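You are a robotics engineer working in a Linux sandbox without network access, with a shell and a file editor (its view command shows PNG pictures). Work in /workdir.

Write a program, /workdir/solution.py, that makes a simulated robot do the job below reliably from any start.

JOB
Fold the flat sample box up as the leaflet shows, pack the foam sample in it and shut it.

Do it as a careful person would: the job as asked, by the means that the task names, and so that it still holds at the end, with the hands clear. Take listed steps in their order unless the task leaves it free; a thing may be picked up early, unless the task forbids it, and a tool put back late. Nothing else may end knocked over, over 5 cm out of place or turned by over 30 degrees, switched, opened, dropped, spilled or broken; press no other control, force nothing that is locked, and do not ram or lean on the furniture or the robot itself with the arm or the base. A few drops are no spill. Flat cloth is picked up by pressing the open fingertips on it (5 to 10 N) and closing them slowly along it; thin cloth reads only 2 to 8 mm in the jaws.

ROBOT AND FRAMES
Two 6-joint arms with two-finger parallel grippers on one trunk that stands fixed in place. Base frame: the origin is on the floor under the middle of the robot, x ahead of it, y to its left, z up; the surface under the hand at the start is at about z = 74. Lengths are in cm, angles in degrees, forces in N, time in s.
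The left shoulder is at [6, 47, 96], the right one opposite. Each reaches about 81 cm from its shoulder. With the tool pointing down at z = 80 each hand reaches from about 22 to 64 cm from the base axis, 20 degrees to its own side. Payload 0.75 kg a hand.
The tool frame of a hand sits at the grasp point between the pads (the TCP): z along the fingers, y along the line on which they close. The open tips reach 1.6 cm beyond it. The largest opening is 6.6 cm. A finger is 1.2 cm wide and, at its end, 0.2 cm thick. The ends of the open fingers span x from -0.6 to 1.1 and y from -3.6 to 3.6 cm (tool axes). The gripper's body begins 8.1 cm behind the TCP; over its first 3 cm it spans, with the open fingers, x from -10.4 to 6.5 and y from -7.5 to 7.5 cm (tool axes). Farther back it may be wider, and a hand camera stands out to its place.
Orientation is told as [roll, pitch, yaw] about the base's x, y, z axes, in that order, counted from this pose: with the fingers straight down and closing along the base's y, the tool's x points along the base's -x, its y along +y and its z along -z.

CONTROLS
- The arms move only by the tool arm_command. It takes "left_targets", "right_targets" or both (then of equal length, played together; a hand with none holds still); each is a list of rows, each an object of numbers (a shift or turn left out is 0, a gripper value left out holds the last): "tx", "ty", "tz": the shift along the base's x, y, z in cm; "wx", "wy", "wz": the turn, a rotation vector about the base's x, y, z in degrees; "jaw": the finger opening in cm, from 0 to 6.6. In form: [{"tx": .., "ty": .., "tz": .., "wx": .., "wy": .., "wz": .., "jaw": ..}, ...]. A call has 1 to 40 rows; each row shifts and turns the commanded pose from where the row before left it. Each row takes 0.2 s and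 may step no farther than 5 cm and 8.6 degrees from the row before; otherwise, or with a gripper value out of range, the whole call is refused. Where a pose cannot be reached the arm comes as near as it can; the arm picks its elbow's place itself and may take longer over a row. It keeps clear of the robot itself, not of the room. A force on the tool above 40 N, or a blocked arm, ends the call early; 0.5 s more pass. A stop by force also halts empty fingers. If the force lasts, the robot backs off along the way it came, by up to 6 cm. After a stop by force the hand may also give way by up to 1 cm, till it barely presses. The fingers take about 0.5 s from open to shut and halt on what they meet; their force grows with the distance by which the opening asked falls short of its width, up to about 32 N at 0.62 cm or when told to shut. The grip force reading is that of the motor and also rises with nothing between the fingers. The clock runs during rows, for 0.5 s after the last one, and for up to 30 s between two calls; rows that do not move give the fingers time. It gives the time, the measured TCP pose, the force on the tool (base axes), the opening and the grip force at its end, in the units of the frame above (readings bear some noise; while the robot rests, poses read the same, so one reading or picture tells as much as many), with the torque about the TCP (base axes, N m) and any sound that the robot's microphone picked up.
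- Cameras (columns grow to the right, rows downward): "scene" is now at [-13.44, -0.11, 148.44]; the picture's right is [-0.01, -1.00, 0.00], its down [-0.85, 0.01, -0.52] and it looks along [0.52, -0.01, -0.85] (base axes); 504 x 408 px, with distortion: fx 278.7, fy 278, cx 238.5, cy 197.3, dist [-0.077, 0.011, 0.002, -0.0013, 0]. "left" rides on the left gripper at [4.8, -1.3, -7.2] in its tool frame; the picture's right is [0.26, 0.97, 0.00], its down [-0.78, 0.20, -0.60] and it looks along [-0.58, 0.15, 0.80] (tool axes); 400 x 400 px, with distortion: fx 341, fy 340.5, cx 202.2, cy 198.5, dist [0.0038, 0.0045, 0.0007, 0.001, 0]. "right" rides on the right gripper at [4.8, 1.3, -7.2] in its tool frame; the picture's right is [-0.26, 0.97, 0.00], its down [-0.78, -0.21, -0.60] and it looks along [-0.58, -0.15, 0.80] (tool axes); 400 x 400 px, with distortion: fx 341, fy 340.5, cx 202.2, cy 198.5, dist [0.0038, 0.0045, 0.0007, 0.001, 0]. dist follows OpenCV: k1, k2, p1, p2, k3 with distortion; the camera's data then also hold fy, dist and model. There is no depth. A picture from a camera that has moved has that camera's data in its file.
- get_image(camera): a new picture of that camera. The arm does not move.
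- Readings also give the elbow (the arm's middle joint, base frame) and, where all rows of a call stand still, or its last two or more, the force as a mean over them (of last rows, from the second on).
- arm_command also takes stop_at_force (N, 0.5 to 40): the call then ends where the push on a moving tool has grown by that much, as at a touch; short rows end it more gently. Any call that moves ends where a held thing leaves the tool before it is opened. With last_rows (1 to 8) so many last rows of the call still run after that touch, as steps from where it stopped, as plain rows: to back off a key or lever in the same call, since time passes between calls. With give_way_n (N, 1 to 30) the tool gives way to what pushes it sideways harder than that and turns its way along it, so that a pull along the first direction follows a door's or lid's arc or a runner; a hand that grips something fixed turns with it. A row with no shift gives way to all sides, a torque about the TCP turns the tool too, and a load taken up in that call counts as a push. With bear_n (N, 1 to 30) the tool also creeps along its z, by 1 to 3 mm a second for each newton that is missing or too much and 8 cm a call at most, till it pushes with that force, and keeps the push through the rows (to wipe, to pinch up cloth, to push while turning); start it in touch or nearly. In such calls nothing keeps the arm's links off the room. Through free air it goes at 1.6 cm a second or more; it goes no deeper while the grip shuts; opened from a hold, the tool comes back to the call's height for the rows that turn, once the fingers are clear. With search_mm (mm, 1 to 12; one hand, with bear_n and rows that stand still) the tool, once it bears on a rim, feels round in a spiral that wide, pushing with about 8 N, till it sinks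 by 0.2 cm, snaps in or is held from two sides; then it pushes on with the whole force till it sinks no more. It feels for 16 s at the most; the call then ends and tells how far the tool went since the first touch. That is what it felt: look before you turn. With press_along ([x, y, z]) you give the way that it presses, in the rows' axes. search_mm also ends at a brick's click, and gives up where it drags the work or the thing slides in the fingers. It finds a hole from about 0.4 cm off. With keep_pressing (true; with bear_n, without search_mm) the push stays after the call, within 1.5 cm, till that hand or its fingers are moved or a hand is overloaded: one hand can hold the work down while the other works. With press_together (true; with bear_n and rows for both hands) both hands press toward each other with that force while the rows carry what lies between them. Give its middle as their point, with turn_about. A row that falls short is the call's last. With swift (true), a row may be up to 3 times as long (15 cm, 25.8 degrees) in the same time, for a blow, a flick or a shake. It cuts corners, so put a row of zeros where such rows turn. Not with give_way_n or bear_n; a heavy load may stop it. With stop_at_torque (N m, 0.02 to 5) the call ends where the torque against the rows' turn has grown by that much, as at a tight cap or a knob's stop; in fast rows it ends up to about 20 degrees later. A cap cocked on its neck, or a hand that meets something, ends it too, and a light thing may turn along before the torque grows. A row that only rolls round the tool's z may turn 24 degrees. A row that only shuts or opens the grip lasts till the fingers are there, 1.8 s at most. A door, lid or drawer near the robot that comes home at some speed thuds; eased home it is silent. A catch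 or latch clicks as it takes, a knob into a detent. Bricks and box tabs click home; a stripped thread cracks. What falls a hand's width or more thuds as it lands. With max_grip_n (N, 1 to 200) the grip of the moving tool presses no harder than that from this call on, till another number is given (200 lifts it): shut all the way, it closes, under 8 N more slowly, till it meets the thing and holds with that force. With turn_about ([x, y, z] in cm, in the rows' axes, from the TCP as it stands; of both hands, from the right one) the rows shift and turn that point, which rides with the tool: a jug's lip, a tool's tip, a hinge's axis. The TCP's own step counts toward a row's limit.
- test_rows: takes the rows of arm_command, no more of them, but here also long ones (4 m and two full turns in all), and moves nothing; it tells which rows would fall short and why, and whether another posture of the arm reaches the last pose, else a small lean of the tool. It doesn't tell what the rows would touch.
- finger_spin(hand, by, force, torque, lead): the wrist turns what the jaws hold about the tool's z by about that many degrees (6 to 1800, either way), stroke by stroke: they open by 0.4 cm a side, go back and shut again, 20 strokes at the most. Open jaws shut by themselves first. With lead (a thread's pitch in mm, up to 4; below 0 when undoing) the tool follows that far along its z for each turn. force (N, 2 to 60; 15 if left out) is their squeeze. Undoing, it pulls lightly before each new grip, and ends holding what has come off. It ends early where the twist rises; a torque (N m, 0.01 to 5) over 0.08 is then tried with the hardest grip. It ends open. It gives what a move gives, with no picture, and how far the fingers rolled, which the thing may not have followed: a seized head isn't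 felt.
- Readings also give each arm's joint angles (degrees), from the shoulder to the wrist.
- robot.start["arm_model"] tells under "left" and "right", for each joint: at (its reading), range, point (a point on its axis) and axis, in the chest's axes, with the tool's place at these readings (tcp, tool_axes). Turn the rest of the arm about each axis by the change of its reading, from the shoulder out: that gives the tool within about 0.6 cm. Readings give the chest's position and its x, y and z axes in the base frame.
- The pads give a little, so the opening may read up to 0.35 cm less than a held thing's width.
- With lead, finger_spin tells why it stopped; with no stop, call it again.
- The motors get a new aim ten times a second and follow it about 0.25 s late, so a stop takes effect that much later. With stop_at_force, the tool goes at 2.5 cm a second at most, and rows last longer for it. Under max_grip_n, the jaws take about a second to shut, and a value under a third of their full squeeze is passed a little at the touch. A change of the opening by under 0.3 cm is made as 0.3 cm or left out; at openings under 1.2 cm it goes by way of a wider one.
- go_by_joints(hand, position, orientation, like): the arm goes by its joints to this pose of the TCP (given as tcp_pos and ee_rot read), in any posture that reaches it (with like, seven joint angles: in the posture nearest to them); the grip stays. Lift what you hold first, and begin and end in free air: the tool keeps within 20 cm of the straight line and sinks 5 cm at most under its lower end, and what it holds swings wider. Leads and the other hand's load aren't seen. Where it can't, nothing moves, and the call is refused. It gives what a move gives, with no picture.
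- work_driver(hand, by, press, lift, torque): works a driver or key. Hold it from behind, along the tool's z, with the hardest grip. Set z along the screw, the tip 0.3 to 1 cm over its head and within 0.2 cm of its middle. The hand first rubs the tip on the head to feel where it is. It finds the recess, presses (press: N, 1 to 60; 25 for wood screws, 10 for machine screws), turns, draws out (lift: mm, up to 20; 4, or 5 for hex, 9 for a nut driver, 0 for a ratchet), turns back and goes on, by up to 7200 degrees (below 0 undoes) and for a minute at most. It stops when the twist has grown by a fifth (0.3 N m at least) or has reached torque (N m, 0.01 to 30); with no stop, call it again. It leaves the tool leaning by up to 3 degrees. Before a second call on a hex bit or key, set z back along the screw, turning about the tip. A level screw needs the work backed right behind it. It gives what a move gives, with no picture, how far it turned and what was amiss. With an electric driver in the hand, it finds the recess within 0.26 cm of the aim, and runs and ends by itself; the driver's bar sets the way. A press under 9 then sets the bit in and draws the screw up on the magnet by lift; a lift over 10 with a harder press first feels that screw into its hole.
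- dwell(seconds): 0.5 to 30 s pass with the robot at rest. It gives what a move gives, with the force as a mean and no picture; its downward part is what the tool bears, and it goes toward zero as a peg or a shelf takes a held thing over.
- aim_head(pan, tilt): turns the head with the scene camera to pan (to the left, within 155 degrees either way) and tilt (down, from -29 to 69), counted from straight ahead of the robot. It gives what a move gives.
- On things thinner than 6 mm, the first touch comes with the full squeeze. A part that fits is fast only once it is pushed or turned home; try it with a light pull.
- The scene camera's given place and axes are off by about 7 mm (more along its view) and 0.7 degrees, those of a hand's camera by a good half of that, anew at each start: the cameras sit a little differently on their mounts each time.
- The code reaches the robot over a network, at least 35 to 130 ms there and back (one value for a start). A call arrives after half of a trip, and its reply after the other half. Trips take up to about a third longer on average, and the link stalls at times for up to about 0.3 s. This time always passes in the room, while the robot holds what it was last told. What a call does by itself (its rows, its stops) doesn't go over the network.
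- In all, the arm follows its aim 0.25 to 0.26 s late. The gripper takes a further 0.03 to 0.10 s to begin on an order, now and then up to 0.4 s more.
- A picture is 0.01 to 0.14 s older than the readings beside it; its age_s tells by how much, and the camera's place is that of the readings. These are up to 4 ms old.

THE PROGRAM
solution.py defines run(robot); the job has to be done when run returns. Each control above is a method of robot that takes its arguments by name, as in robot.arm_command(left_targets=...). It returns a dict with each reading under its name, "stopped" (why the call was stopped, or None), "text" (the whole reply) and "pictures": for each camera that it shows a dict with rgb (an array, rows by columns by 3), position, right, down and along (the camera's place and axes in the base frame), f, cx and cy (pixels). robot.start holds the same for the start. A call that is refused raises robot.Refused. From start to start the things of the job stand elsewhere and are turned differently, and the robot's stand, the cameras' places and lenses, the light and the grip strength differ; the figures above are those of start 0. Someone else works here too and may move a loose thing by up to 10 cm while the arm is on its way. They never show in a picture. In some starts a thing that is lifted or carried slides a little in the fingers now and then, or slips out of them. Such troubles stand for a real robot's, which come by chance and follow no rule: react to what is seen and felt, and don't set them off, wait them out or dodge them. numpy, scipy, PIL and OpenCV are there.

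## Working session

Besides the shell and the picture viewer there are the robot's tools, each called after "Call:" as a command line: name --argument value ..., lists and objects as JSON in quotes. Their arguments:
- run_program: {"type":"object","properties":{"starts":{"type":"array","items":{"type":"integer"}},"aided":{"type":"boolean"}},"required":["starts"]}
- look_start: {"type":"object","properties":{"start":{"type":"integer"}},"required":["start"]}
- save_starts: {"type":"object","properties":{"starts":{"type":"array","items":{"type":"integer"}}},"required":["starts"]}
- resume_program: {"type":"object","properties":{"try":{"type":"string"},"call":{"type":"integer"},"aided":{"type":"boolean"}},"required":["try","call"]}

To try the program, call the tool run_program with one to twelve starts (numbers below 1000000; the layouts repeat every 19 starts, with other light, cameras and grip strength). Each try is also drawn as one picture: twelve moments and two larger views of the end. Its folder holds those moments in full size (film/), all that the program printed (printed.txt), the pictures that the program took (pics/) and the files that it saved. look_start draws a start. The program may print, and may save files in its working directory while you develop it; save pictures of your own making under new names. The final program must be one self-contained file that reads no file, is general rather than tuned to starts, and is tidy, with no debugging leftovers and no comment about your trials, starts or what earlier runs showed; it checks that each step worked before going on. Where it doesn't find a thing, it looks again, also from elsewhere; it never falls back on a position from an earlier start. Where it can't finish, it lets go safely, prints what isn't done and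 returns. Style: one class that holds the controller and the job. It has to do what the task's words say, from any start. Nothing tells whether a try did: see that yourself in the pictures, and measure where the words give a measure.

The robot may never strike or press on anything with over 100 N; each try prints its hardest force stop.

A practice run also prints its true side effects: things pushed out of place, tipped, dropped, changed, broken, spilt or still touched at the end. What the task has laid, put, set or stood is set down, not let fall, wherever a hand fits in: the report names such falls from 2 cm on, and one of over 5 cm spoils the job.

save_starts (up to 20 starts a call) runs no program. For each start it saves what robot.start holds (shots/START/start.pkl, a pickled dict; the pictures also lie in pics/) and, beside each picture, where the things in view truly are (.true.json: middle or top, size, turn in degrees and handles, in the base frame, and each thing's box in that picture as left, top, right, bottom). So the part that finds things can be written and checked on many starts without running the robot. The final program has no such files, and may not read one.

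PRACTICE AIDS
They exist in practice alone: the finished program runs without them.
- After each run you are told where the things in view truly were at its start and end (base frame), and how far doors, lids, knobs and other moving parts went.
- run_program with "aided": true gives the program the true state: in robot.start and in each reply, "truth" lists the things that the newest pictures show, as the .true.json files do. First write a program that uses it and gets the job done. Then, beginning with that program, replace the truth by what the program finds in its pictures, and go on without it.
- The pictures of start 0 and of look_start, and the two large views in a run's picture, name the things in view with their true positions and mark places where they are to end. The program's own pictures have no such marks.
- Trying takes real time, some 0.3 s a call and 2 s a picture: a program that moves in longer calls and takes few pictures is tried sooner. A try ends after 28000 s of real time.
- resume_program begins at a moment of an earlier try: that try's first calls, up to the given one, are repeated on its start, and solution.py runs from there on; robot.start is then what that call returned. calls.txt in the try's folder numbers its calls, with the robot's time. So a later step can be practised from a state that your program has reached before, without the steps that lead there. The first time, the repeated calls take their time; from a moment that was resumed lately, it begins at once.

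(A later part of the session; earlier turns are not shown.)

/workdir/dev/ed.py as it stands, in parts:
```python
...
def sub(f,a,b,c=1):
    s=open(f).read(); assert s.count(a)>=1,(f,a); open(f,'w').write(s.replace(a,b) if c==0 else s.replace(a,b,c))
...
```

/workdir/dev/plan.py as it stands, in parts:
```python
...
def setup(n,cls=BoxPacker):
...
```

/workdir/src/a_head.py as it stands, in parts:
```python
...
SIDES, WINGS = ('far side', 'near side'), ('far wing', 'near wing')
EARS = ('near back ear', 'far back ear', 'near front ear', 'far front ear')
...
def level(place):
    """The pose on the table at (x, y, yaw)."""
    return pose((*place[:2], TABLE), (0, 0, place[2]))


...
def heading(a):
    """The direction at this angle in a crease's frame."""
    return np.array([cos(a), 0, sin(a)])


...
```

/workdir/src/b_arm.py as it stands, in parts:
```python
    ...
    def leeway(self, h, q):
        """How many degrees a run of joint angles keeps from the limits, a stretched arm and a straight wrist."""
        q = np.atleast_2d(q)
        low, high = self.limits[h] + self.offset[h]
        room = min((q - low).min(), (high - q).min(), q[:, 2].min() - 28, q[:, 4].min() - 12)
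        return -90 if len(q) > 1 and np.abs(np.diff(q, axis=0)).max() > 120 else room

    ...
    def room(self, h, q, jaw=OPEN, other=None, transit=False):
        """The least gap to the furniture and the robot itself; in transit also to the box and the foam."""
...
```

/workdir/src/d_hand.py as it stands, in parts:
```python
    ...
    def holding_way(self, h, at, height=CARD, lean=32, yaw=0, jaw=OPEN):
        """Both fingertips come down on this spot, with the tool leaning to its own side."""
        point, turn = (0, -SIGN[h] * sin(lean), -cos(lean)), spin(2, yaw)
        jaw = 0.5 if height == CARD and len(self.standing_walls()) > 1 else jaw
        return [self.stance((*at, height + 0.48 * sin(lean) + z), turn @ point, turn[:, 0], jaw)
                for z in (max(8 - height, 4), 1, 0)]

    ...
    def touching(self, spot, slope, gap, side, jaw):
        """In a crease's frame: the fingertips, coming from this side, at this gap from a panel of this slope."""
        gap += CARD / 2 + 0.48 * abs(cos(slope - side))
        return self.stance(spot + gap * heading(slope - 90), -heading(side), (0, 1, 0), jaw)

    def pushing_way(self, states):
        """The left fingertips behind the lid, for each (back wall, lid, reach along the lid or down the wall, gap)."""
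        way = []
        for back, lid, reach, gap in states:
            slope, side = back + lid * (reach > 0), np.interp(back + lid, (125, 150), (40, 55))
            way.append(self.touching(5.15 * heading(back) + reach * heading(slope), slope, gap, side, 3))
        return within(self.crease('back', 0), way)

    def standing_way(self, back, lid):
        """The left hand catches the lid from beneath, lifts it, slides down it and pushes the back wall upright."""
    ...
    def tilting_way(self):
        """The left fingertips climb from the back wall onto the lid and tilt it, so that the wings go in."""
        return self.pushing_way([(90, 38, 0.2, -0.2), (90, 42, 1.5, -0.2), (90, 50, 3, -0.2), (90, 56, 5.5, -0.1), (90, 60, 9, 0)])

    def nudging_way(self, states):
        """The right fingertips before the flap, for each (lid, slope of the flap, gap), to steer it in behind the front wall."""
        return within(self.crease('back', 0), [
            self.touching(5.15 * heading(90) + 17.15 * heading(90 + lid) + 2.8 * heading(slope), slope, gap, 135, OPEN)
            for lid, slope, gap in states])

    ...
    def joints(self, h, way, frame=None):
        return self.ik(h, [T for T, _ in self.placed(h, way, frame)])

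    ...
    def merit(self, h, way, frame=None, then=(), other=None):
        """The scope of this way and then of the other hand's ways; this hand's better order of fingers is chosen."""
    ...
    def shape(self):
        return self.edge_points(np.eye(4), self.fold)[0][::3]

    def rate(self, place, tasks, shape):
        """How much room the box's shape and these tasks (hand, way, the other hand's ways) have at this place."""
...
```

```bash
cd /workdir && cat dev/plan.py dev/harness.py dev/y5.py mk.sh o.sh t.sh dev/pl.sh dev/vw.py
```

```text
exec(open('/workdir/dev/pics.py').read())
import time
TB=[(44.5,8,0),(53,18,2),(47.5,16,0),(43,14,0),(53.5,4.5,0),(45,27,-1),(43.5,22,0),(46.5,25,3),(43,24.5,42.5),(50.5,12.5,-1),(48.5,25.5,0),(55.5,24.5,-1)]
def setup(n,cls=BoxPacker):
    class R: start=pickle.load(open(f'/workdir/shots/{n}/start.pkl','rb'))
    b=cls(R)
    for h in HANDS: b.goal[h]=b.home(h)
    b.box,L,b.foam=truths(n)
    v=b.develop(dict(R.start['pictures']['scene'],name='scene'))
    t,l=b.find_table(v)
    b.table=level(TB[n]) if n<12 else t
    b.leaflet=L if L is not None else (l if l is not None else b.table@level((8,5,0))@pose((0,0,-TABLE)))
    return b
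class Sim(BoxPacker):
    """No robot: motions only check their ways."""
    notes=None
    def say(s,*a): print('   ',*a)
    def play(s,h,steps,**o):
        q=np.array([p for p,_ in steps]); lw=s.leeway(h,q); rm=min(s.room(h,p,j) for p,j in steps)
        if lw<1 or rm<0.5:
            import inspect
            s.say('!!',h,f'leeway {lw:.0f} room {rm:.1f}',[f.function+':'+str(f.lineno) for f in inspect.stack(0)[1:6] if f.function not in('move','go')])
        s.goal[h],s.jaw[h]=steps[-1]; s.q[h]=s.goal[h]; s.rows=getattr(s,'rows',0)+len(steps)
        s.reading=dict(s.reading); s.reading[h+'_opening']=4 if o.get('max_grip_n')==4 or h in s.carrying else .6
    def dwell(s,t): s.clicks=2
    def look(s,free=None,hand=None):
        if free and 'front' in free and s.fold['front']>75: s.fold.update(front=90,top=90,inner=90)
        if hand: s.fold[list(free)[0]]=18
        for k in free or {}:
            if 'wing' in k and s.fold[k]>50: s.fold[k]=90
    def take_stock(s,free=None): pass
    def snap(s,c): return None
    def foam_stayed(s): return True
    def fit_foam(s,v,f): return f
    def drag(s,place,*a,**k):
        super().drag(place,*a,**k); s.say('drag to',place,'got',place_of(s.box))
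    def carry_foam(s,t,*a,**k):
        f=s.foam; super().carry_foam(t,*a,**k); s.say('foam',place_of(f),'->',place_of(s.foam))
    def arrange(s,o,*a,**k):
        t=time.process_time(); r=super().arrange(o,*a,**k)
        s.say('arranged',r,place_of(s.box),f'rate {s.rate(place_of(s.box),o[r],s.edge_points(np.eye(4),s.fold)[0][::3]):.1f} {time.process_time()-t:.0f}s'); return r
    def let_go(s):
        import traceback; s.say(traceback.format_exc()[-500:]); raise SystemExit
if __name__=='__main__':
  for n in map(int,sys.argv[1:]):
    b=setup(n,Sim); print(n,place_of(b.box),'table',place_of(b.table),'leaflet',place_of(b.leaflet),'foam',place_of(b.foam),flush=True)
    try:
        for st in (b.raise_sides,b.fold_ears,b.fold_front,b.prepare_lid,b.pack_foam,b.shut_lid): st()
        print('    rows',b.rows)
    except Stuck as e:
        import traceback; print('    STUCK',st.__name__,e,[f'{f.name}:{f.lineno}' for f in traceback.extract_tb(e.__traceback__)])

import pickle, time, traceback
np.set_printoptions(precision=1,suppress=True,linewidth=200)
STEPS=['get_ready','raise_sides','fold_ears','fold_front','prepare_lid','pack_foam','shut_lid']
STOP=None; TRIES=2
class Halt(Exception): pass
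def short(k): return ''.join(w[0] for w in k.split()) if ' ' in k else k
class Tap:
    def __init__(s,r,own): s.r=r; s.own=own; s.start=r.start; s.Refused=r.Refused
    def __getattr__(s,n):
        def f(**k):
            o=getattr(s.r,n)(**k); s.own.got(o,n); return o
        return f
class Dev(BoxPacker):
    def __init__(s,robot):
        s.n=0; s.T={}; s.log=[]; s.out=open('out.txt','w'); s.clock=0; s.txt=open('texts.txt','w'); s.fresh=set(); s.stage=0; s.tries={}; s.trace=[]
        s.got(robot.start,'start'); s.n=0
        super().__init__(Tap(robot,s))
        if robot.start.get('clock',0)>1:
            c=min((pickle.load(open(f,'rb')) for f in RESUME),key=lambda c:abs(c['clock']-robot.start['clock'])+np.abs(c['reading']['left_tcp_pos']-np.array(robot.start['left_tcp_pos'])).sum())
            s.__dict__.update(c); s.tries={}
    def got(s,o,n):
        print(s.n+1,n,o.get('text','').split('truth')[0][:1500],file=s.txt,flush=True)
        s.n+=1; s.clock=o.get('clock',s.clock)
        for t in o.get('truth',[]): s.T[t['name'].replace('flat sample box ','')]=t
        s.fresh={t['name'].replace('flat sample box ','') for t in o.get('truth',[])}
        if o.get('stopped'): s.p(f' #{s.n} STOPPED',o['stopped'][:150])
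        for l in re.findall('heard: (.*)',o.get('text','')): s.p(f' #{s.n} heard',l)
    def p(s,*a): print(*a,file=s.out,flush=True)
    def note(s,reading,moved=None,went=0):
        super().note(reading,moved,went)
        if moved and s.box is not None:
            import inspect
            s.trace.append(s.line_for('<'.join([f.function+':'+str(f.lineno) for f in inspect.stack(0)[1:9] if f.function not in('play','move','go','f','run','main')][:2]),moved))
    def snap(s,c):
        v=super().snap(c)
        s.log.append(dict(view={k:x for k,x in v.items() if k not in('cues','grey','blue')},n=s.n,eye=s.camera(v),truth=(s.true_box(),s.true_fold(),s.true_foam()) if s.T else None,box=s.box,fold=dict(s.fold),foam=s.foam,fresh=s.fresh,mount=s.mount[c].copy(),q=dict(s.q),offset=dict(s.offset)))
        return v
    def mark(s,name):
        d={k:v for k,v in s.__dict__.items() if k not in('robot','out','log','txt','trace')}
        d['sightings']=[({k:x for k,x in v.items() if k not in('cues','grey','blue','rgb')},*r) for v,*r in s.sightings]
        pickle.dump(d,open(f'ck_{name}.pkl','wb')); s.p(f'== {name} call {s.n} t={s.clock:.0f} cpu={time.process_time():.0f}')
    TN={'front':'front wall','top':'wall top','inner':'inner wall','back':'back wall','lid':'lid','flap':'lid flap'}
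    for e,f in (('far','right'),('near','left')):
        TN.update({f'{e} side':f'{f} side',f'{e} front ear':f'{f} front ear',f'{e} back ear':f'{f} back ear',f'{e} wing':f'{f} lid wing'})
    def true_fold(s): return {n:float(s.T[s.TN[n]]['now']) if n in s.TN and s.TN[n] in s.T else 0.0 for n in NAMES}
    def true_foam(s):
        f=s.T.get('foam sample'); return f and level((*f['centre'][:2],f['yaw']))
    def true_box(s):
        ref={'front wall':(0,-9.05),'back wall':(0,8.85),'left side':(-9.62,-.115),'right side':(9.62,-.115)}
        k=[n for n in ref if n in s.T and n in s.fresh]
        if len(k)<2: return None
        A=np.array([ref[n] for n in k])@[1,1j]; P=np.array([s.T[n]['pivot'][:2] for n in k])@[1,1j]
        z=((P-P.mean())*np.conj(A-A.mean())).sum(); z/=abs(z); c=P.mean()-z*A.mean()
        return pose((c.real,c.imag,TABLE),(0,0,np.degrees(np.angle(z))))
    def line_for(s,tag,*hands):
        b=s.true_box(); t=s.T.get('flat sample box',{})
        return ' '.join(map(str,[f'#{s.n} {tag}',*[f"{h[0]}:{carry(inverse(s.box)@s.tool(h),TIP)} miss{s.miss(h)} j{s.reading[h+'_opening']}" for h in hands],
            '' if b is None else place_of(b),*(['tilt',t.get('tilt')] if t.get('tilt') else []),
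            ' '.join(f"{short(k)}={v:.0f}" for k,v in s.true_fold().items() if abs(v)>.7 and s.TN.get(k) in s.fresh)]))
    def brief(s,tag,*hands): s.p(s.line_for(tag,*hands))
    def track(s,views,free):
        r=super().track(views,free); l=s.log[-len(views)]; tr=l['truth']; l['fit']=(s.box,dict(s.fold)); l['free']=free
        s.p(f' #{s.n} look {r[0]}/{r[1]}',place_of(s.box),*([f'err{place_of(s.box)-place_of(tr[0])}'] if tr and tr[0] is not None else []),
            *[f'{short(k)}={s.fold[k]:.0f}'+(f'({tr[1][k]:.0f})' if tr and s.TN.get(k) in l['fresh'] else '') for k in NAMES if k in free or tr and s.TN.get(k) in l['fresh'] and abs(tr[1][k]-s.fold[k])>8])
        return r
    def take_stock(s,*a,**k):
        super().take_stock(*a,**k); t=s.true_foam()
        if s.foam is None or t is not None and np.linalg.norm((s.foam-t)[:2,3])>1: s.p('  foam',None if s.foam is None else place_of(s.foam),'true',None if t is None else place_of(t))
    def calibrate(s):
        f=super().calibrate(); s.cal=f.cost; return f
    def let_go(s):
        s.p('  LET GO',*traceback.format_exc().strip().split('\n')[-1:]); super().let_go()
    def arrange(s,*a,**k):
        t=time.process_time(); r=super().arrange(*a,**k); s.p(' arranged',r,f'{time.process_time()-t:.0f}s'); return r
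    def drag(s,place,*a,**k): s.p(' drag to',place); return super().drag(place,*a,**k)
    def carry_foam(s,targets,*a,**k):
        s.p(' carry foam',place_of(s.foam)); super().carry_foam(targets,*a,**k); s.p('  to',s.foam is not None and place_of(s.foam))
def wrap(i,name):
    def f(s):
        if i<s.stage: return
        if name==STOP: s.mark(name); raise Halt
        s.stage=i; k=s.tries[name]=s.tries.get(name,0)+1
        if k>TRIES: s.mark(name+str(k)); raise Halt
        s.mark(name+('' if k==1 else str(k))); getattr(BoxPacker,name)(s)
        if i==0: s.p(' sightings',[sum(x[0]['name']==h for x in s.sightings) for h in HANDS],f'cost {s.cal:.0f}',*s.offset.values(),'table',place_of(s.table),'leaflet',s.leaflet is not None and place_of(s.leaflet))
        s.stage=i+1
    setattr(Dev,name,f)
for i,name in enumerate(STEPS): wrap(i,name)
def main(d): d.run()
def run(robot):
    d=Dev(robot)
    try: main(d)
    except Halt: pass
    except Exception: d.p(traceback.format_exc()); print('EXC')
    finally:
        pickle.dump(d.log,open('log.pkl','wb')); open('trace.txt','w').write('\n'.join(d.trace)); d.p('end',d.n,d.clock,f'cpu={time.process_time():.0f}')
        if d.T: d.brief('final')
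_go=Dev.go
def go(s,h,way,*a,**k):
    if len(way)>1 and h=='left':
        for w in way: _go(s,h,[w],*a,**k)
    else: _go(s,h,way,*a,**k)
Dev.go=go
#!/bin/bash
# mk.sh [checkpoint paths under runs, without .pkl, comma separated] [experiment]
cd /workdir; R=""
if [ -n "$1" ] && [ "$1" != "-" ]; then for c in ${1//,/ }; do R="$R'$(ls /workdir/runs/$c.pkl)',"; done; fi
(cat src/[a-y]_*.py; echo "RESUME=[$R]"; cat dev/harness.py; if [ -n "$2" ]; then cat dev/$2.py; fi) > solution.py
python3 -m py_compile solution.py
#!/bin/bash
# o.sh [run glob] [grep -v pattern]
n=${1:-$(ls /workdir/runs | tail -1 | cut -c1-3)}
for r in /workdir/runs/$n*; do echo "--- $r"; cat $r/out.txt | sed 's/  */ /g; s/\[ /[/g; s/ \]/]/g; s/\. / /g; s/\.\]/]/g; s/STOPPED the force on the//' | cut -c1-170 | grep -vE "${2:-^$}"; done; date +%H:%M
#!/bin/bash
# t.sh run from to [sed delete pattern]
awk -F'[# ]' -v a=$2 -v b=$3 '$2>=a && $2<=b' /workdir/runs/$1*/trace.txt | sed 's/  */ /g; s/\[ /[/g; s/ \]/]/g; s/\. / /g; s/\.\]/]/g; s/<[a-z_<>]*:[0-9]*//; s/-0\([] ]\)/0\1/g' | sed -E "s/ (${4:-zzz})=-?[0-9]+//g"
#!/bin/bash
cd /workdir; a=(); b=(); i=0; for n in ${@:-$(seq 0 18)}; do if ((i++%2)); then a+=($n); else b+=($n); fi; done
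python3 dev/plan.py ${a[@]} > /tmp/o1.txt 2>&1 &  python3 dev/plan.py ${b[@]} > /tmp/o2.txt 2>&1; wait
cat /tmp/o2.txt /tmp/o1.txt | sed 's/  */ /g; s/\[ /[/g; s/ \]/]/g; s/\. / /g; s/\.\]/]/g' | cut -c1-200 > /tmp/o.txt
awk '/^[0-9]/{printf "%s\n%s:",(NR>1?" drags " d " foams " f:""),$1; d=0;f=0; next} /drag to/{d++} /^ foam/{f++} /STUCK|!!|rows|Error/{printf "%s",$0} END{print " drags " d " foams " f}' /tmp/o.txt
exec(open('/workdir/dev/pics.py').read())
def replay(run,ns):
    f=glob.glob(f'/workdir/runs/{run}*/log.pkl')[0]; L=pickle.load(open(f,'rb')); b=mk(int(f.split('start')[1].split('/')[0].split('_')[0])%19)
    for l in L:
        v=b.develop(dict(l['view']))
        if l['n'] in ns:
            b.mount[v['name']]=l['mount']; b.offset=l['offset']; yield b,v,l
if __name__=='__main__':
    ims=[]
    for a in sys.argv[1:]:
        run,ns=a.split(':'); raw=ns.endswith('r')
        for b,v,l in replay(run,eval('['+ns.rstrip('r')+']')):
            box,fold=l.get('fit',(l['box'],l['fold']))
            ims.append(v['rgb'] if v['name']!='scene' else overlay(b,v,l['eye'],box,fold,4,raw=raw))
    show(ims,2)
```

```bash
cd /workdir && cat > /tmp/c1.py <<'EOF'
import sys
sys.argv=['x']
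exec(open('/workdir/dev/plan.py').read())
b=setup(4,Sim)
b.fold.update({k:88 for k in SIDES+EARS+WINGS},front=90,top=90,inner=90,back=16,lid=20,flap=68)
b.packed=True
stand,tilt=b.standing_way(16,20),b.tilting_way()
home=b.pushing_way([(90, 85, 12, 0), (90, 92, 12, 0)])
press = b.holding_way('right', (0, -8.3), 5.26, 45)
nud=b.nudging_way([(60, 218, 2.5), (60, 280, 0)])
for place in [(36,2,3),(36,8,0),(40,0,15),(33,-2,0),(40,-5,0)]:
    B=level(place); print(place)
    for h,name,way in (('left','stand',stand),('left','tilt',tilt),('left','home',home),('right','press',press),('right','nud',nud)):
        out=[]
        for fl in (0,1):
            b.flip[h]=fl
            out.append(' '.join(f"{b.leeway(h,b.joints(h,[w],B))/3:.0f}/{b.room(h,b.joints(h,[w],B),w[1],False):.1f}" for w in way))
        print(' ',name,out[0],'||',out[1])
EOF
python3 /tmp/c1.py
```

```text
(36, 2, 3)
  stand 14/12.3 14/9.2 14/8.1 14/12.8 13/15.0 12/16.6 10/10.7 10/4.4 10/1.9 9/2.5 9/3.0 9/3.2 9/3.2 || 13/12.6 11/10.1 10/9.0 14/13.2 13/15.4 12/17.0 10/11.5 10/5.3 9/2.7 9/3.4 9/3.9 9/4.1 9/4.1
  tilt 8/5.0 7/6.6 6/8.6 6/10.8 7/12.6 || 8/5.7 7/7.1 6/8.8 6/10.6 7/12.5
  home 6/9.7 6/8.3 || 6/9.3 6/7.9
  press 8/10.1 8/7.1 8/6.1 || 8/10.6 8/7.6 8/6.6
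  nud 10/14.8 8/11.9 || 10/14.7 8/11.5
(36, 8, 0)
  stand 17/12.6 16/9.2 16/8.1 16/13.0 16/15.9 15/17.4 13/10.7 12/4.4 11/1.9 11/2.5 11/3.0 11/3.2 11/3.2 || 12/13.5 10/10.1 10/9.0 14/13.9 16/16.4 15/17.8 13/11.5 10/5.3 8/2.7 9/3.4 9/3.9 10/4.1 10/4.1
  tilt 10/5.0 9/6.6 8/8.6 7/10.8 8/12.9 || 10/5.7 9/7.1 8/8.8 7/10.6 8/12.5
  home 6/9.7 6/8.3 || 6/9.3 6/7.9
  press 7/10.1 6/7.1 6/6.1 || 7/10.6 6/7.6 6/6.6
  nud 8/14.1 7/11.9 || 8/14.1 7/11.5
(40, 0, 15)
  stand 10/8.6 9/6.9 10/6.9 9/10.5 8/12.7 7/14.7 6/10.7 7/4.4 8/1.9 7/2.5 7/3.0 6/3.2 6/3.2 || 10/10.0 9/7.3 9/7.2 9/11.5 8/14.3 7/16.5 6/11.5 7/5.3 7/2.7 7/3.4 6/3.9 6/4.1 6/4.1
  tilt 5/5.0 4/6.6 3/8.6 3/10.8 5/12.9 || 5/5.7 4/7.1 3/8.8 4/10.6 5/12.5
  home 5/9.7 5/8.3 || 5/9.3 5/7.9
  press 11/10.1 10/7.1 10/6.1 || 11/10.6 10/7.6 10/6.6
  nud 13/13.3 11/11.9 || 13/13.1 11/11.5
(33, -2, 0)
  stand 14/11.6 13/9.2 13/8.1 13/11.9 12/14.1 11/15.5 9/10.3 9/4.4 9/1.9 9/2.5 9/3.0 8/3.2 8/3.2 || 14/11.9 11/9.7 10/9.0 12/12.2 12/14.4 11/15.5 9/10.6 9/5.3 9/2.7 9/3.4 8/3.9 8/4.1 8/4.1
  tilt 7/5.0 6/6.6 5/8.6 6/9.5 7/10.6 || 7/5.7 6/7.1 5/8.8 6/9.7 7/10.8
  home 6/8.7 6/8.1 || 6/8.9 6/7.9
  press 7/9.3 7/7.1 7/6.1 || 7/9.3 7/7.6 7/6.6
  nud 9/11.6 7/9.9 || 9/11.6 7/9.9
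(40, -5, 0)
  stand 15/12.6 14/9.2 13/8.1 13/13.0 13/15.9 12/17.7 10/10.7 9/4.4 9/1.9 9/2.5 9/3.0 9/3.2 8/3.2 || 15/13.5 14/10.1 13/9.0 13/13.9 13/16.7 12/18.6 10/11.5 9/5.3 9/2.7 9/3.4 9/3.9 8/4.1 8/4.1
  tilt 8/5.0 8/6.6 8/8.6 8/10.8 10/12.9 || 8/5.7 8/7.1 8/8.8 9/10.6 9/12.5
  home 6/9.7 6/8.3 || 6/9.3 6/7.9
  press 10/10.1 9/7.1 9/6.1 || 10/10.6 9/7.6 9/6.6
  nud 11/15.1 10/11.9 || 11/14.7 10/11.5
```

```bash
cd /workdir && cat >> /tmp/c1.py <<'EOF'
print()
B=level((36,2,3))
for rn,rw in (('press',press[-1:]),('n60',b.nudging_way([(60,218,2.5)])),('n60b',b.nudging_way([(60,280,0)])),('n75',b.nudging_way([(75,280,0)])),('away',b.nudging_way([(66,270,7)]))):
  for fr in (0,1):
    b.flip['right']=fr; qr=b.joints('right',rw,B)[0]
    out=[]
    for fl in (0,1):
        b.flip['left']=fl
        out.append(' '.join(f"{b.room('left',b.joints('left',[w],B),w[1],qr):.1f}" for w in stand[-2:]+tilt[-2:]+b.pushing_way([(90,80,11,0)])+home))
    print(rn,fr,out)
EOF
python3 /tmp/c1.py | tail -10
```

```text
press 0 ['3.2 3.2 10.8 9.0 5.4 4.2 4.0', '4.1 4.1 10.6 9.0 5.4 4.2 4.0']
press 1 ['3.2 3.2 10.8 8.1 5.4 4.2 4.0', '4.1 4.1 10.6 7.6 4.0 2.7 2.6']
n60 0 ['3.2 3.2 10.8 10.4 7.1 5.8 5.4', '4.1 4.1 10.6 8.9 6.9 6.3 6.0']
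n60 1 ['3.2 3.2 10.8 10.4 7.1 5.8 5.4', '4.1 4.1 10.6 8.8 5.9 4.9 5.2']
n60b 0 ['3.2 3.2 9.3 6.0 3.7 2.9 3.3', '4.1 4.1 8.5 4.5 2.0 1.3 2.0']
n60b 1 ['3.2 3.2 9.3 6.0 3.7 2.9 3.3', '4.1 4.1 9.0 5.7 2.1 0.8 0.7']
n75 0 ['3.2 3.2 10.8 7.6 4.6 3.5 3.7', '4.1 4.1 10.1 6.7 3.2 2.0 2.0']
n75 1 ['3.2 3.2 10.8 8.0 4.6 3.5 3.7', '4.1 4.1 10.6 8.0 4.6 3.5 3.1']
away 0 ['3.2 3.2 10.8 12.6 10.5 9.7 8.3', '4.1 4.1 10.6 12.5 9.8 8.8 7.9']
away 1 ['3.2 3.2 10.8 12.6 10.5 9.7 8.3', '4.1 4.1 10.6 12.5 10.1 9.2 7.9']
```

```bash
cd /workdir && cat >> /tmp/c1.py <<'EOF'
print()
ways = press + b.nudging_way([(60, 218, 2.5), (60, 280, 0)]), [stand + tilt + home]
for place in [(36,2,3),(36,8,0),(40,0,15),(33,-2,0),(40,-5,0)]:
    B=level(place)
    print(place,b.rate(np.array(place,float),[('right',*ways)],b.shape()), b.merit('right',ways[0],B,other=False), b.merit('left',ways[1][0],B,other=False))
b.flip['right']=0
print(b.joints('right',ways[0],B))
EOF
python3 /tmp/c1.py | tail -11
```

```text
(36, 2, 3) -30.0 -30.0 2.7324204087159414
(36, 8, 0) -30.0 -30.0 2.7324204087159414
(40, 0, 15) -30.0 -30.0 2.732420408715927
(33, -2, 0) -30.0 -30.0 2.7324204087159556
(40, -5, 0) -30.0 -30.0 2.7324204087159556
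[[  28.2   25.2  111.9   69.2   41.8   64.2]
 [  28.2   29.5  112.1   74.2   40.4   57.6]
 [  28.2   31.   112.    75.8   40.    55.4]
 [  26.7   18.   111.5   61.4   46.  -106.5]
 [  31.7   24.6  108.1   66.    41.2 -108.3]]
```

```bash
cd /workdir && cat dev/ed.py && python3 - <<'EOF'
exec(open('/workdir/dev/ed.py').read())
sub(D,"-heading(side), (0, 1, 0), jaw)","-heading(side), (0, -1, 0), jaw)")
EOF
python3 /tmp/c1.py | tail -11; python3 dev/plan.py 4 | tail -5; ./mk.sh 075_start4/ck_shut_lid y5
```

```text
import re
A,B,C,D,E=['/workdir/src/'+n+'.py' for n in ('a_head','b_arm','c_eye','d_hand','e_job')]
def sub(f,a,b,c=1):
    s=open(f).read(); assert s.count(a)>=1,(f,a); open(f,'w').write(s.replace(a,b) if c==0 else s.replace(a,b,c))
def func(f,name,new):
    s=open(f).read()
    m=re.search(r'\n(    @staticmethod\n)?    def '+name+r'\(.*?(?=\n\n    (def |@|# -----)|\n\n\n|\n?\Z)',s,re.S); assert m,name
    open(f,'w').write(s[:m.start()]+('\n'+new.strip('\n') if new else '')+s[m.end()+(0 if new else 1):])

(36, 2, 3) 1.8593923465754187 6.581391770309014 2.7324204087159556
(36, 8, 0) 1.8593923465754045 6.0641588704260565 2.7324204087159414
(40, 0, 15) 1.8593923465753903 6.581391770309028 2.732420408715927
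(33, -2, 0) 1.8593923465754045 6.581391770309028 2.7324204087159556
(40, -5, 0) 1.859392346575433 6.581391770309014 2.7324204087159556
[[ 28.2  25.2 111.9  69.2  41.8  64.2]
 [ 28.2  29.5 112.1  74.2  40.4  57.6]
 [ 28.2  31.  112.   75.8  40.   55.4]
 [ 26.2  18.2 112.2  62.   45.9  72.1]
 [ 31.2  24.9 108.7  66.8  41.2  70.2]]
    arranged lid [36.2  1.8  2. ] rate 2.4 0s
    arranged foam [36.2  1.8  2. ] rate 3.5 0s
    foam [ 56. -29.  90.] -> [  36.2    2.  -178. ]
    arranged shut [36.2  1.8  2. ] rate 1.9 0s
    rows 2572
```

Call:
resume_program --try "075_start4" --call 333 --aided true

```text
start 4: the program ran to its end; ended at 879 s after 80 calls; force stops 0; side effects: none; picture: runs/076_start4/film.png
truly, at the start (base frame, cm): flat sample box middle [36.2, 4.1, 74.1], turned 10.0 degrees; foam sample middle [36.8, -24.4, 75.7], turned 47.0 degrees; flat sample box inside top [36.2, 4.3, 74.2], turned 10.0 degrees; flat sample box inner wall middle [39.2, -12.8, 74.1], turned to -0.0 degrees (shut 90.0, open 0.0); flat sample box left front ear middle [26.2, -9.5, 74.1], turned to -0.0 degrees (shut 90.0, open 0.0); flat sample box wall top middle [38.7, -10.0, 74.1], turned to -0.0 degrees (shut 90.0, open 0.0); flat sample box front wall middle [38.2, -7.3, 74.1], turned to -0.0 degrees (shut 90.0, open 0.0); flat sample box back wall middle [34.1, 15.5, 74.1], turned to -0.0 degrees (shut 90.0, open 0.0); flat sample box left back ear middle [22.2, 13.3, 74.1], turned to 0.0 degrees (shut 90.0, open 0.0); flat sample box lid middle [32.1, 26.5, 74.1], turned to 0.0 degrees (shut 90.0, open 0.0); flat sample box right back ear middle [46.1, 17.6, 74.1], turned to 0.0 degrees (shut 90.0, open 0.0); flat sample box left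 side middle [24.2, 2.0, 74.1], turned to 0.0 degrees (shut 90.0, open 0.0); flat sample box left lid wing middle [20.9, 24.9, 74.1], turned to 0.0 degrees (shut 90.0, open 0.0); flat sample box right side middle [48.2, 6.3, 74.1], turned to 0.0 degrees (shut 90.0, open 0.0); flat sample box right front ear middle [50.2, -5.2, 74.1], turned to -0.0 degrees (shut 90.0, open 0.0); flat sample box right lid wing middle [43.2, 28.9, 74.1], turned to 0.0 degrees (shut 90.0, open 0.0)
truly, at the end (base frame, cm): flat sample box middle [34.9, 3.2, 74.1], turned 5.0 degrees; flat sample box lid middle [34.6, 6.3, 84.9], turned to 56.4 degrees (shut 90.0, open 0.0); flat sample box lid flap middle [35.4, -2.3, 89.7], turned to 62.9 degrees (shut 90.0, open 0.0); flat sample box left lid wing middle [25.6, 3.8, 83.6], turned to 91.4 degrees (shut 90.0, open 0.0); flat sample box right lid wing middle [43.9, 5.5, 83.6], turned to 91.1 degrees (shut 90.0, open 0.0); flat sample box wall top middle [35.7, -5.5, 79.3], turned to 91.9 degrees (shut 90.0, open 0.0); flat sample box inner wall middle [35.7, -5.2, 76.7], turned to 87.3 degrees (shut 90.0, open 0.0)
truly, parts that move: flat sample box inner wall turns from 90 (shut) to 0 (open) degrees: -0 at the start, -0 to 89.2 on the way, 87.3 at the end; flat sample box left front ear turns from 90 (shut) to 0 (open) degrees: -0 at the start, -0 to -0 on the way, -0 at the end; flat sample box wall top turns from 90 (shut) to 0 (open) degrees: -0 at the start, -0 to 91.9 on the way, 91.9 at the end; flat sample box front wall turns from 90 (shut) to 0 (open) degrees: -0 at the start, -0 to 89.7 on the way, 89.5 at the end; flat sample box back wall turns from 90 (shut) to 0 (open) degrees: -0 at the start, -6.9 to 90.5 on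 the way, 90.4 at the end; flat sample box left back ear turns from 90 (shut) to 0 (open) degrees: 0 at the start, 0 to 0 on the way, 0 at the end; flat sample box lid turns from 90 (shut) to 0 (open) degrees: 0 at the start, -4.9 to 83.5 on the way, 56.4 at the end; flat sample box right back ear turns from 90 (shut) to 0 (open) degrees: 0 at the start, 0 to 90 on the way, 90 at the end
While shutting the lid: the flap did not go in.
While shutting the lid: the flap did not go in.
```

```bash
cd /workdir && ./o.sh 076; ./t.sh 076 0 60 'fs|ns|nfe|ffe|nbe|fbe|front|top|inner'
```

```text
--- /workdir/runs/076_start4
== shut_lid call 333 t=749 cpu=1
 #334 look 516/5 [34.9 1.1 6.4] back=18(16) lid=18(20) flap=81(69) fbe=78(88)
 arranged shut 1s
 #336 look 512/5 [34.9 1.1 6.5] err[-0.7 -0.1 -0.5] flap=81(69) fbe=78(88)
 #361 look 230/19 [35.4 0.2 6.9] back=91 lid=59(58) flap=62(68)
 #374 look 248/21 [35.1 2 6.7] lid=80(80) flap=67(69)
 LET GO <run_path>.Stuck: the flap did not go in
== shut_lid2 call 378 t=819 cpu=7
 #379 look 308/2 [35 1.9 6.7] back=81 lid=54(53) flap=63(69)
 arranged shut 0s
 #381 look 299/3 [35 1.9 6.7] err[-0.6 -0.2 -0.2]
 #396 look 233/14 [35 1 6.1] err[-0.6 -0 -0.1] back=88 lid=62(62) flap=62(68)
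 #409 look 258/7 [34.9 2.5 5.4] err[-0.5 -0.3 -0.5] lid=84(83) flap=66(69)
 LET GO <run_path>.Stuck: the flap did not go in
== shut_lid3 call 413 t=879 cpu=11
end 413 879.1 cpu=11
#413 final front=90 top=92 lid=56 flap=63 fw=91 nw=91
02:48
```

View /workdir/runs/076_start4/film.png

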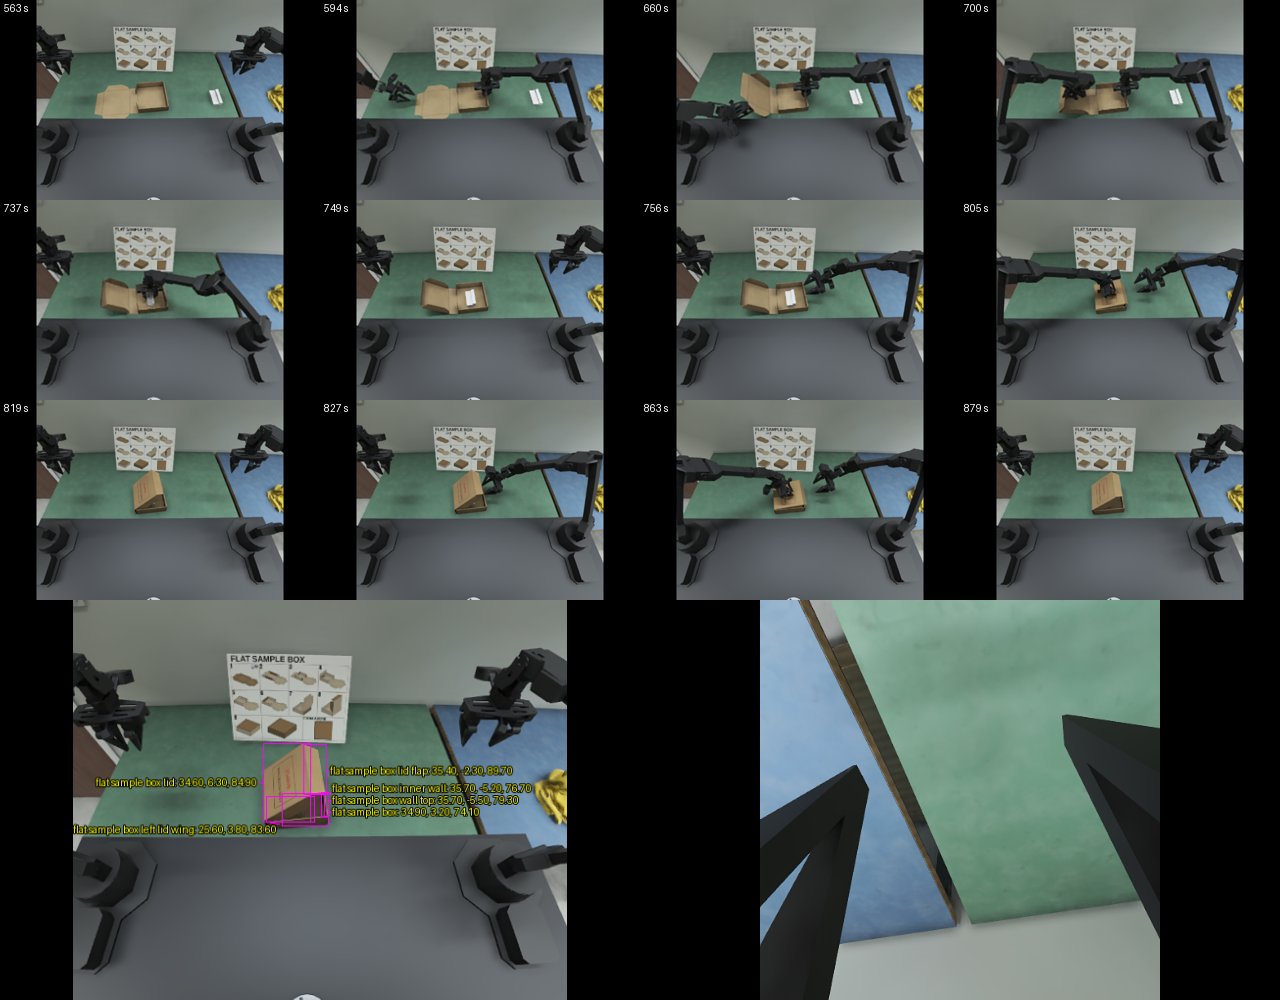

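```bash
cd /workdir && ./t.sh 076 334 410 'fs|ns|nfe|ffe|nbe|fbe|front|top|inner'; python3 dev/vw.py 076_start4:361,373,374,409
```

```text
#335 travel:444 r:[0.3 -8.5 8.9] miss[-0.3 0.2 0.7] j6.61 [35.6 1.2 6.9] back=16 lid=20 flap=69 fw=91 nw=92
#337 hold:1130 r:[0.1 -8.3 6.9] miss[-0.1 0 -0.3] j6.61 [35.6 1.2 6.9] back=16 lid=20 flap=69 fw=91 nw=92
#338 settle:361 r:[-0.1 -8.4 6.5] miss[0.1 0.1 0.1] j6.61 [35.6 1.2 6.9] back=16 lid=20 flap=69 fw=91 nw=92
#339 settle:361 r:[0 -8.3 6.4] miss[0 0 0.2] j6.61 [35.6 1.2 6.9] back=16 lid=20 flap=69 fw=91 nw=92
#340 settle:361 r:[0 -8.3 6.5] miss[0 0 0.1] j6.61 [35.6 1.2 6.9] back=16 lid=20 flap=69 fw=91 nw=92
#341 hold:1133 r:[0 -8.2 5.7] miss[0 -0.1 -0.1] j6.61 [35.6 1.1 7.2] back=16 lid=20 flap=68 fw=91 nw=92
#342 hold:1135 r:[0 -8.2 5.6] miss[0 -0.1 0] j6.61 [35.6 1.1 7.2] back=16 lid=20 flap=68 fw=91 nw=92
#343 travel:444 l:[-0.4 31.5 13.6] miss[0.4 -0.4 0] j2.96 [35.6 1.1 7.2] back=16 lid=20 flap=68 fw=91 nw=92
#344 shut_lid:1715 l:[-0.2 31.4 10.3] miss[0.2 0.1 -0.1] j2.96 [35.6 1.1 7.2] back=16 lid=20 flap=68 fw=91 nw=92
#345 shut_lid:1715 l:[0 27.9 9.1] miss[0 0 0] j2.96 [35.6 1.1 7.2] back=16 lid=20 flap=68 fw=91 nw=92
#346 shut_lid:1715 l:[0.1 23.5 14.2] miss[-0.1 0.1 -0.4] j2.96 [35.6 1.1 7.2] back=25 lid=28 flap=68 fw=91 nw=92
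#347 shut_lid:1715 l:[0 19.9 17] miss[0 0.1 -0.4] j2.96 [35.6 1.1 7.2] back=32 lid=34 flap=68 fw=91 nw=92
#348 shut_lid:1715 l:[0 15.9 18.5] miss[0.1 -0.1 0] j2.96 [35.7 1.1 7.1] back=40 lid=40 flap=68 fw=91 nw=92
#349 shut_lid:1715 l:[-0.1 14.5 11.6] miss[0.2 -0.1 -0.1] j2.96 [35.7 1.1 7.1] back=40 lid=40 flap=68 fw=91 nw=92
#350 shut_lid:1715 l:[0 13.3 5.4] miss[0 -0.2 -0.2] j2.96 [35.7 1.1 7.1] back=41 lid=40 flap=68 fw=91 nw=92
#351 shut_lid:1715 l:[0.3 11.8 3.5] miss[-0.3 0.1 -0.8] j2.96 [35.8 0.6 7.2] back=49 lid=32 flap=68 fw=91 nw=92
#352 shut_lid:1715 l:[0.4 11.1 3.7] miss[-0.4 0 -0.4] j2.96 [36 0.3 7.4] back=54 lid=30 flap=68 fw=91 nw=92
#353 shut_lid:1715 l:[0.3 10 4.4] miss[-0.3 0.2 -0.6] j2.96 [36 0.3 7.4] back=68 lid=30 flap=68 fw=91 nw=92
#354 shut_lid:1715 l:[0.2 9.1 4.7] miss[-0.3 0.2 -0.7] j2.96 [36 0.3 7.4] back=78 lid=30 flap=68 fw=91 nw=92
#355 shut_lid:1717 l:[-0.4 8.6 4.1] miss[0.4 0.1 -0.1] j2.96 [36 0.3 7.4] back=85 lid=32 flap=68 fw=91 nw=92
#356 shut_lid:1719 l:[-0.2 7.8 5.6] miss[0.2 0.2 -0.2] j2.96 [36 0.3 7.4] back=88 lid=37 flap=68 fw=91 nw=92
#357 shut_lid:1719 l:[-0.3 6.9 6.6] miss[0.3 0.2 -0.3] j2.96 [36 0.3 7.4] back=88 lid=42 flap=68 fw=91 nw=92
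#358 shut_lid:1719 l:[-0.4 5.6 7.6] miss[0.4 0.3 -0.5] j2.96 [36 0.3 7.4] back=90 lid=45 flap=68 fw=91 nw=92
#359 shut_lid:1719 l:[-0.5 3.3 8.5] miss[0.5 0.4 -0.2] j2.96 [36 0.3 7.5] back=90 lid=54 flap=68 fw=91 nw=92
#360 shut_lid:1719 l:[-0.5 0 10] miss[0.5 0.5 -0.2] j2.96 [36 0.3 7.5] back=90 lid=58 flap=68 fw=91 nw=92
#362 steer_flap:1738 r:[0 -11 13.7] miss[0 0.1 -0.3] j6.61 lid=59 flap=68 fw=91 nw=92
#363 steer_flap:1739 r:[0.1 -6.1 10.5] miss[-0.1 0 0.2] j6.61 lid=69 flap=92 fw=91 nw=92
#364 steer_flap:1742 r:[0.1 -6.3 10.2] miss[-0.1 -0.1 0] j6.61 lid=70 flap=81 fw=91 nw=92
#365 steer_flap:1743 l:[-1 -1.1 10.3] miss[0.5 0.5 -0.3] j2.96 lid=67 flap=88 fw=91 nw=92
#366 steer_flap:1742 r:[0.1 -6.9 8.8] miss[-0.1 -0.1 0] j6.61 lid=72 flap=78 fw=91 nw=92
#367 steer_flap:1743 l:[-1.1 -1.5 9.5] miss[0.7 0.5 -0.3] j2.96 lid=73 flap=77 fw=91 nw=92
#368 steer_flap:1742 r:[0.1 -7.4 7.4] miss[-0.1 -0.1 0] j6.61 lid=75 flap=76 fw=91 nw=92
#369 steer_flap:1743 l:[-1.1 -1.8 8.6] miss[0.7 0.5 -0.3] j2.96 lid=76 flap=73 fw=91 nw=92
#370 steer_flap:1742 r:[0 -7.6 6.7] miss[0 -0.1 0.1] j6.61 lid=78 flap=73 fw=91 nw=92
#371 steer_flap:1743 l:[-1.1 -2 7.6] miss[0.6 0.5 -0.2] j2.96 lid=80 flap=69 fw=91 nw=92
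#372 steer_flap:1745 r:[0 -14.1 9.4] miss[0.1 -0.1 0] j6.61 lid=80 flap=69 fw=91 nw=92
#375 let_go:1763 r:[0.1 -20.2 15.3] miss[-0.1 0 -0.1] j6.61 [35.7 2.2 7.1] lid=80 flap=69 fw=91 nw=92
#376 travel:444 r:[-9.4 -41.6 28.7] miss[0.1 0.4 -0.3] j6.61 [35.7 2.2 7.1] lid=80 flap=69 fw=91 nw=92
#377 let_go:1763 l:[-1.4 -1.2 14.3] miss[0.4 0.6 -0.3] j2.96 [35.5 2.1 6.9] lid=57 flap=69 fw=91 nw=92
#378 travel:444 l:[0.5 38.2 29.1] miss[-0.4 0 -0.7] j2.96 lid=53 flap=69 fw=91 nw=92
#380 travel:444 r:[0.1 -8.3 8.7] miss[-0.1 0 0.9] j6.61 [35.5 2.1 6.9] lid=53 flap=69 fw=91 nw=92
#382 hold:1130 r:[0.4 -8.2 6.7] miss[-0.3 -0.1 -0.1] j6.61 [35.5 2.1 6.9] lid=53 flap=69 fw=91 nw=92
#383 settle:361 r:[0 -8.4 6.8] miss[0 0.1 -0.2] j6.61 [35.5 2.1 6.9] lid=53 flap=69 fw=91 nw=92
#384 settle:361 r:[0 -8.2 6.7] miss[0 -0.1 -0.1] j6.61 [35.5 2.1 6.9] lid=53 flap=69 fw=91 nw=92
#385 settle:361 r:[-0.3 -8.5 6.4] miss[0.2 0.2 0.2] j6.61 [35.5 2.1 6.9] lid=53 flap=69 fw=91 nw=92
#386 hold:1133 r:[0.2 -8.2 5.9] miss[-0.1 -0.1 -0.3] j6.61 [35.5 2.1 6.9] lid=53 flap=69 fw=91 nw=92
#387 hold:1135 r:[0 -8.3 5.3] miss[0 0 0.3] j6.61 [35.6 1.2 6.3] lid=51 flap=69 fw=91 nw=92
#388 travel:444 l:[-0.5 15.1 3.1] miss[0.7 -1.2 0.2] j2.96 [35.6 1.2 6.3] lid=47 flap=69 fw=91 nw=92
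#389 shut_lid:1715 l:[-0.3 9.3 4.6] miss[0.3 0.1 -0.6] j3.0 [35.6 1.1 6.3] lid=46 flap=68 fw=91 nw=92
#390 shut_lid:1717 l:[-0.3 8.7 4.7] miss[0.3 0 -0.7] j3.0 [35.6 1.1 6.3] lid=46 flap=68 fw=91 nw=92
#391 shut_lid:1719 l:[-0.3 8.2 5.7] miss[0.3 -0.1 -0.3] j2.96 [35.6 1.1 6.3] lid=51 flap=68 fw=91 nw=92
#392 shut_lid:1719 l:[-0.3 7.3 6.6] miss[0.4 -0.1 -0.4] j2.96 [35.6 1.1 6.3] lid=53 flap=68 fw=91 nw=92
#393 shut_lid:1719 l:[-0.5 6.1 7.4] miss[0.5 -0.1 -0.3] j2.96 [35.6 1.1 6.3] lid=57 flap=68 fw=91 nw=92
#394 shut_lid:1719 l:[-0.6 4.1 8.2] miss[0.7 -0.3 0.1] j2.96 [35.6 1.1 6.3] lid=59 flap=68 fw=91 nw=92
#395 shut_lid:1719 l:[-0.7 0.9 9.7] miss[0.7 -0.2 0.2] j2.96 [35.6 1.1 6.3] lid=62 flap=68 fw=91 nw=92
#397 steer_flap:1738 r:[-0.1 -10.9 13.7] miss[0.1 0 -0.3] j6.61 [35.6 0.7 5.7] lid=64 flap=68 fw=91 nw=92
#398 steer_flap:1739 r:[0.1 -6.2 10.4] miss[-0.1 0 0.4] j6.61 [35.4 2.6 6.9] lid=70 flap=91 fw=91 nw=91
#399 steer_flap:1742 r:[0 -6.3 10.5] miss[0 -0.1 -0.4] j6.61 [35.4 3 6.3] lid=70 flap=74 fw=91 nw=91
#400 steer_flap:1743 l:[-0.6 -0.4 9.9] miss[0.7 -0.3 0.2] j2.96 [35.4 2.8 6.3] lid=71 flap=69 fw=91 nw=91
#401 steer_flap:1742 r:[0.1 -7 8.9] miss[-0.1 0 -0.1] j6.61 [35.4 2.8 6.3] lid=76 flap=69 fw=91 nw=91
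#402 steer_flap:1743 l:[-0.8 -0.9 9.1] miss[0.8 -0.1 0.1] j2.96 [35.4 2.8 6.3] lid=76 flap=69 fw=91 nw=91
#403 steer_flap:1742 r:[0.1 -7.5 7.6] miss[-0.1 0 -0.2] j6.61 [35.4 2.8 6.3] lid=79 flap=69 fw=91 nw=91
#404 steer_flap:1743 l:[-0.7 -1.2 8.1] miss[0.8 -0.2 0.2] j2.96 [35.5 2.8 5.9] lid=80 flap=69 fw=91 nw=91
#405 steer_flap:1742 r:[0 -7.6 7] miss[0 -0.1 -0.2] j6.61 [35.5 2.8 5.9] lid=80 flap=69 fw=91 nw=91
#406 steer_flap:1743 l:[-0.7 -1.3 7.3] miss[0.8 -0.2 0.1] j2.96 [35.5 2.8 5.9] lid=84 flap=69 fw=91 nw=91
#407 steer_flap:1745 r:[0 -14.1 9.8] miss[0 -0.1 -0.4] j6.61 [35.5 2.8 5.9] lid=83 flap=69 fw=91 nw=91
#410 let_go:1763 r:[0.2 -20.1 15.4] miss[-0.1 0.3 0.1] j6.61 [35.4 2.8 6] lid=83 flap=69 fw=91 nw=91
```

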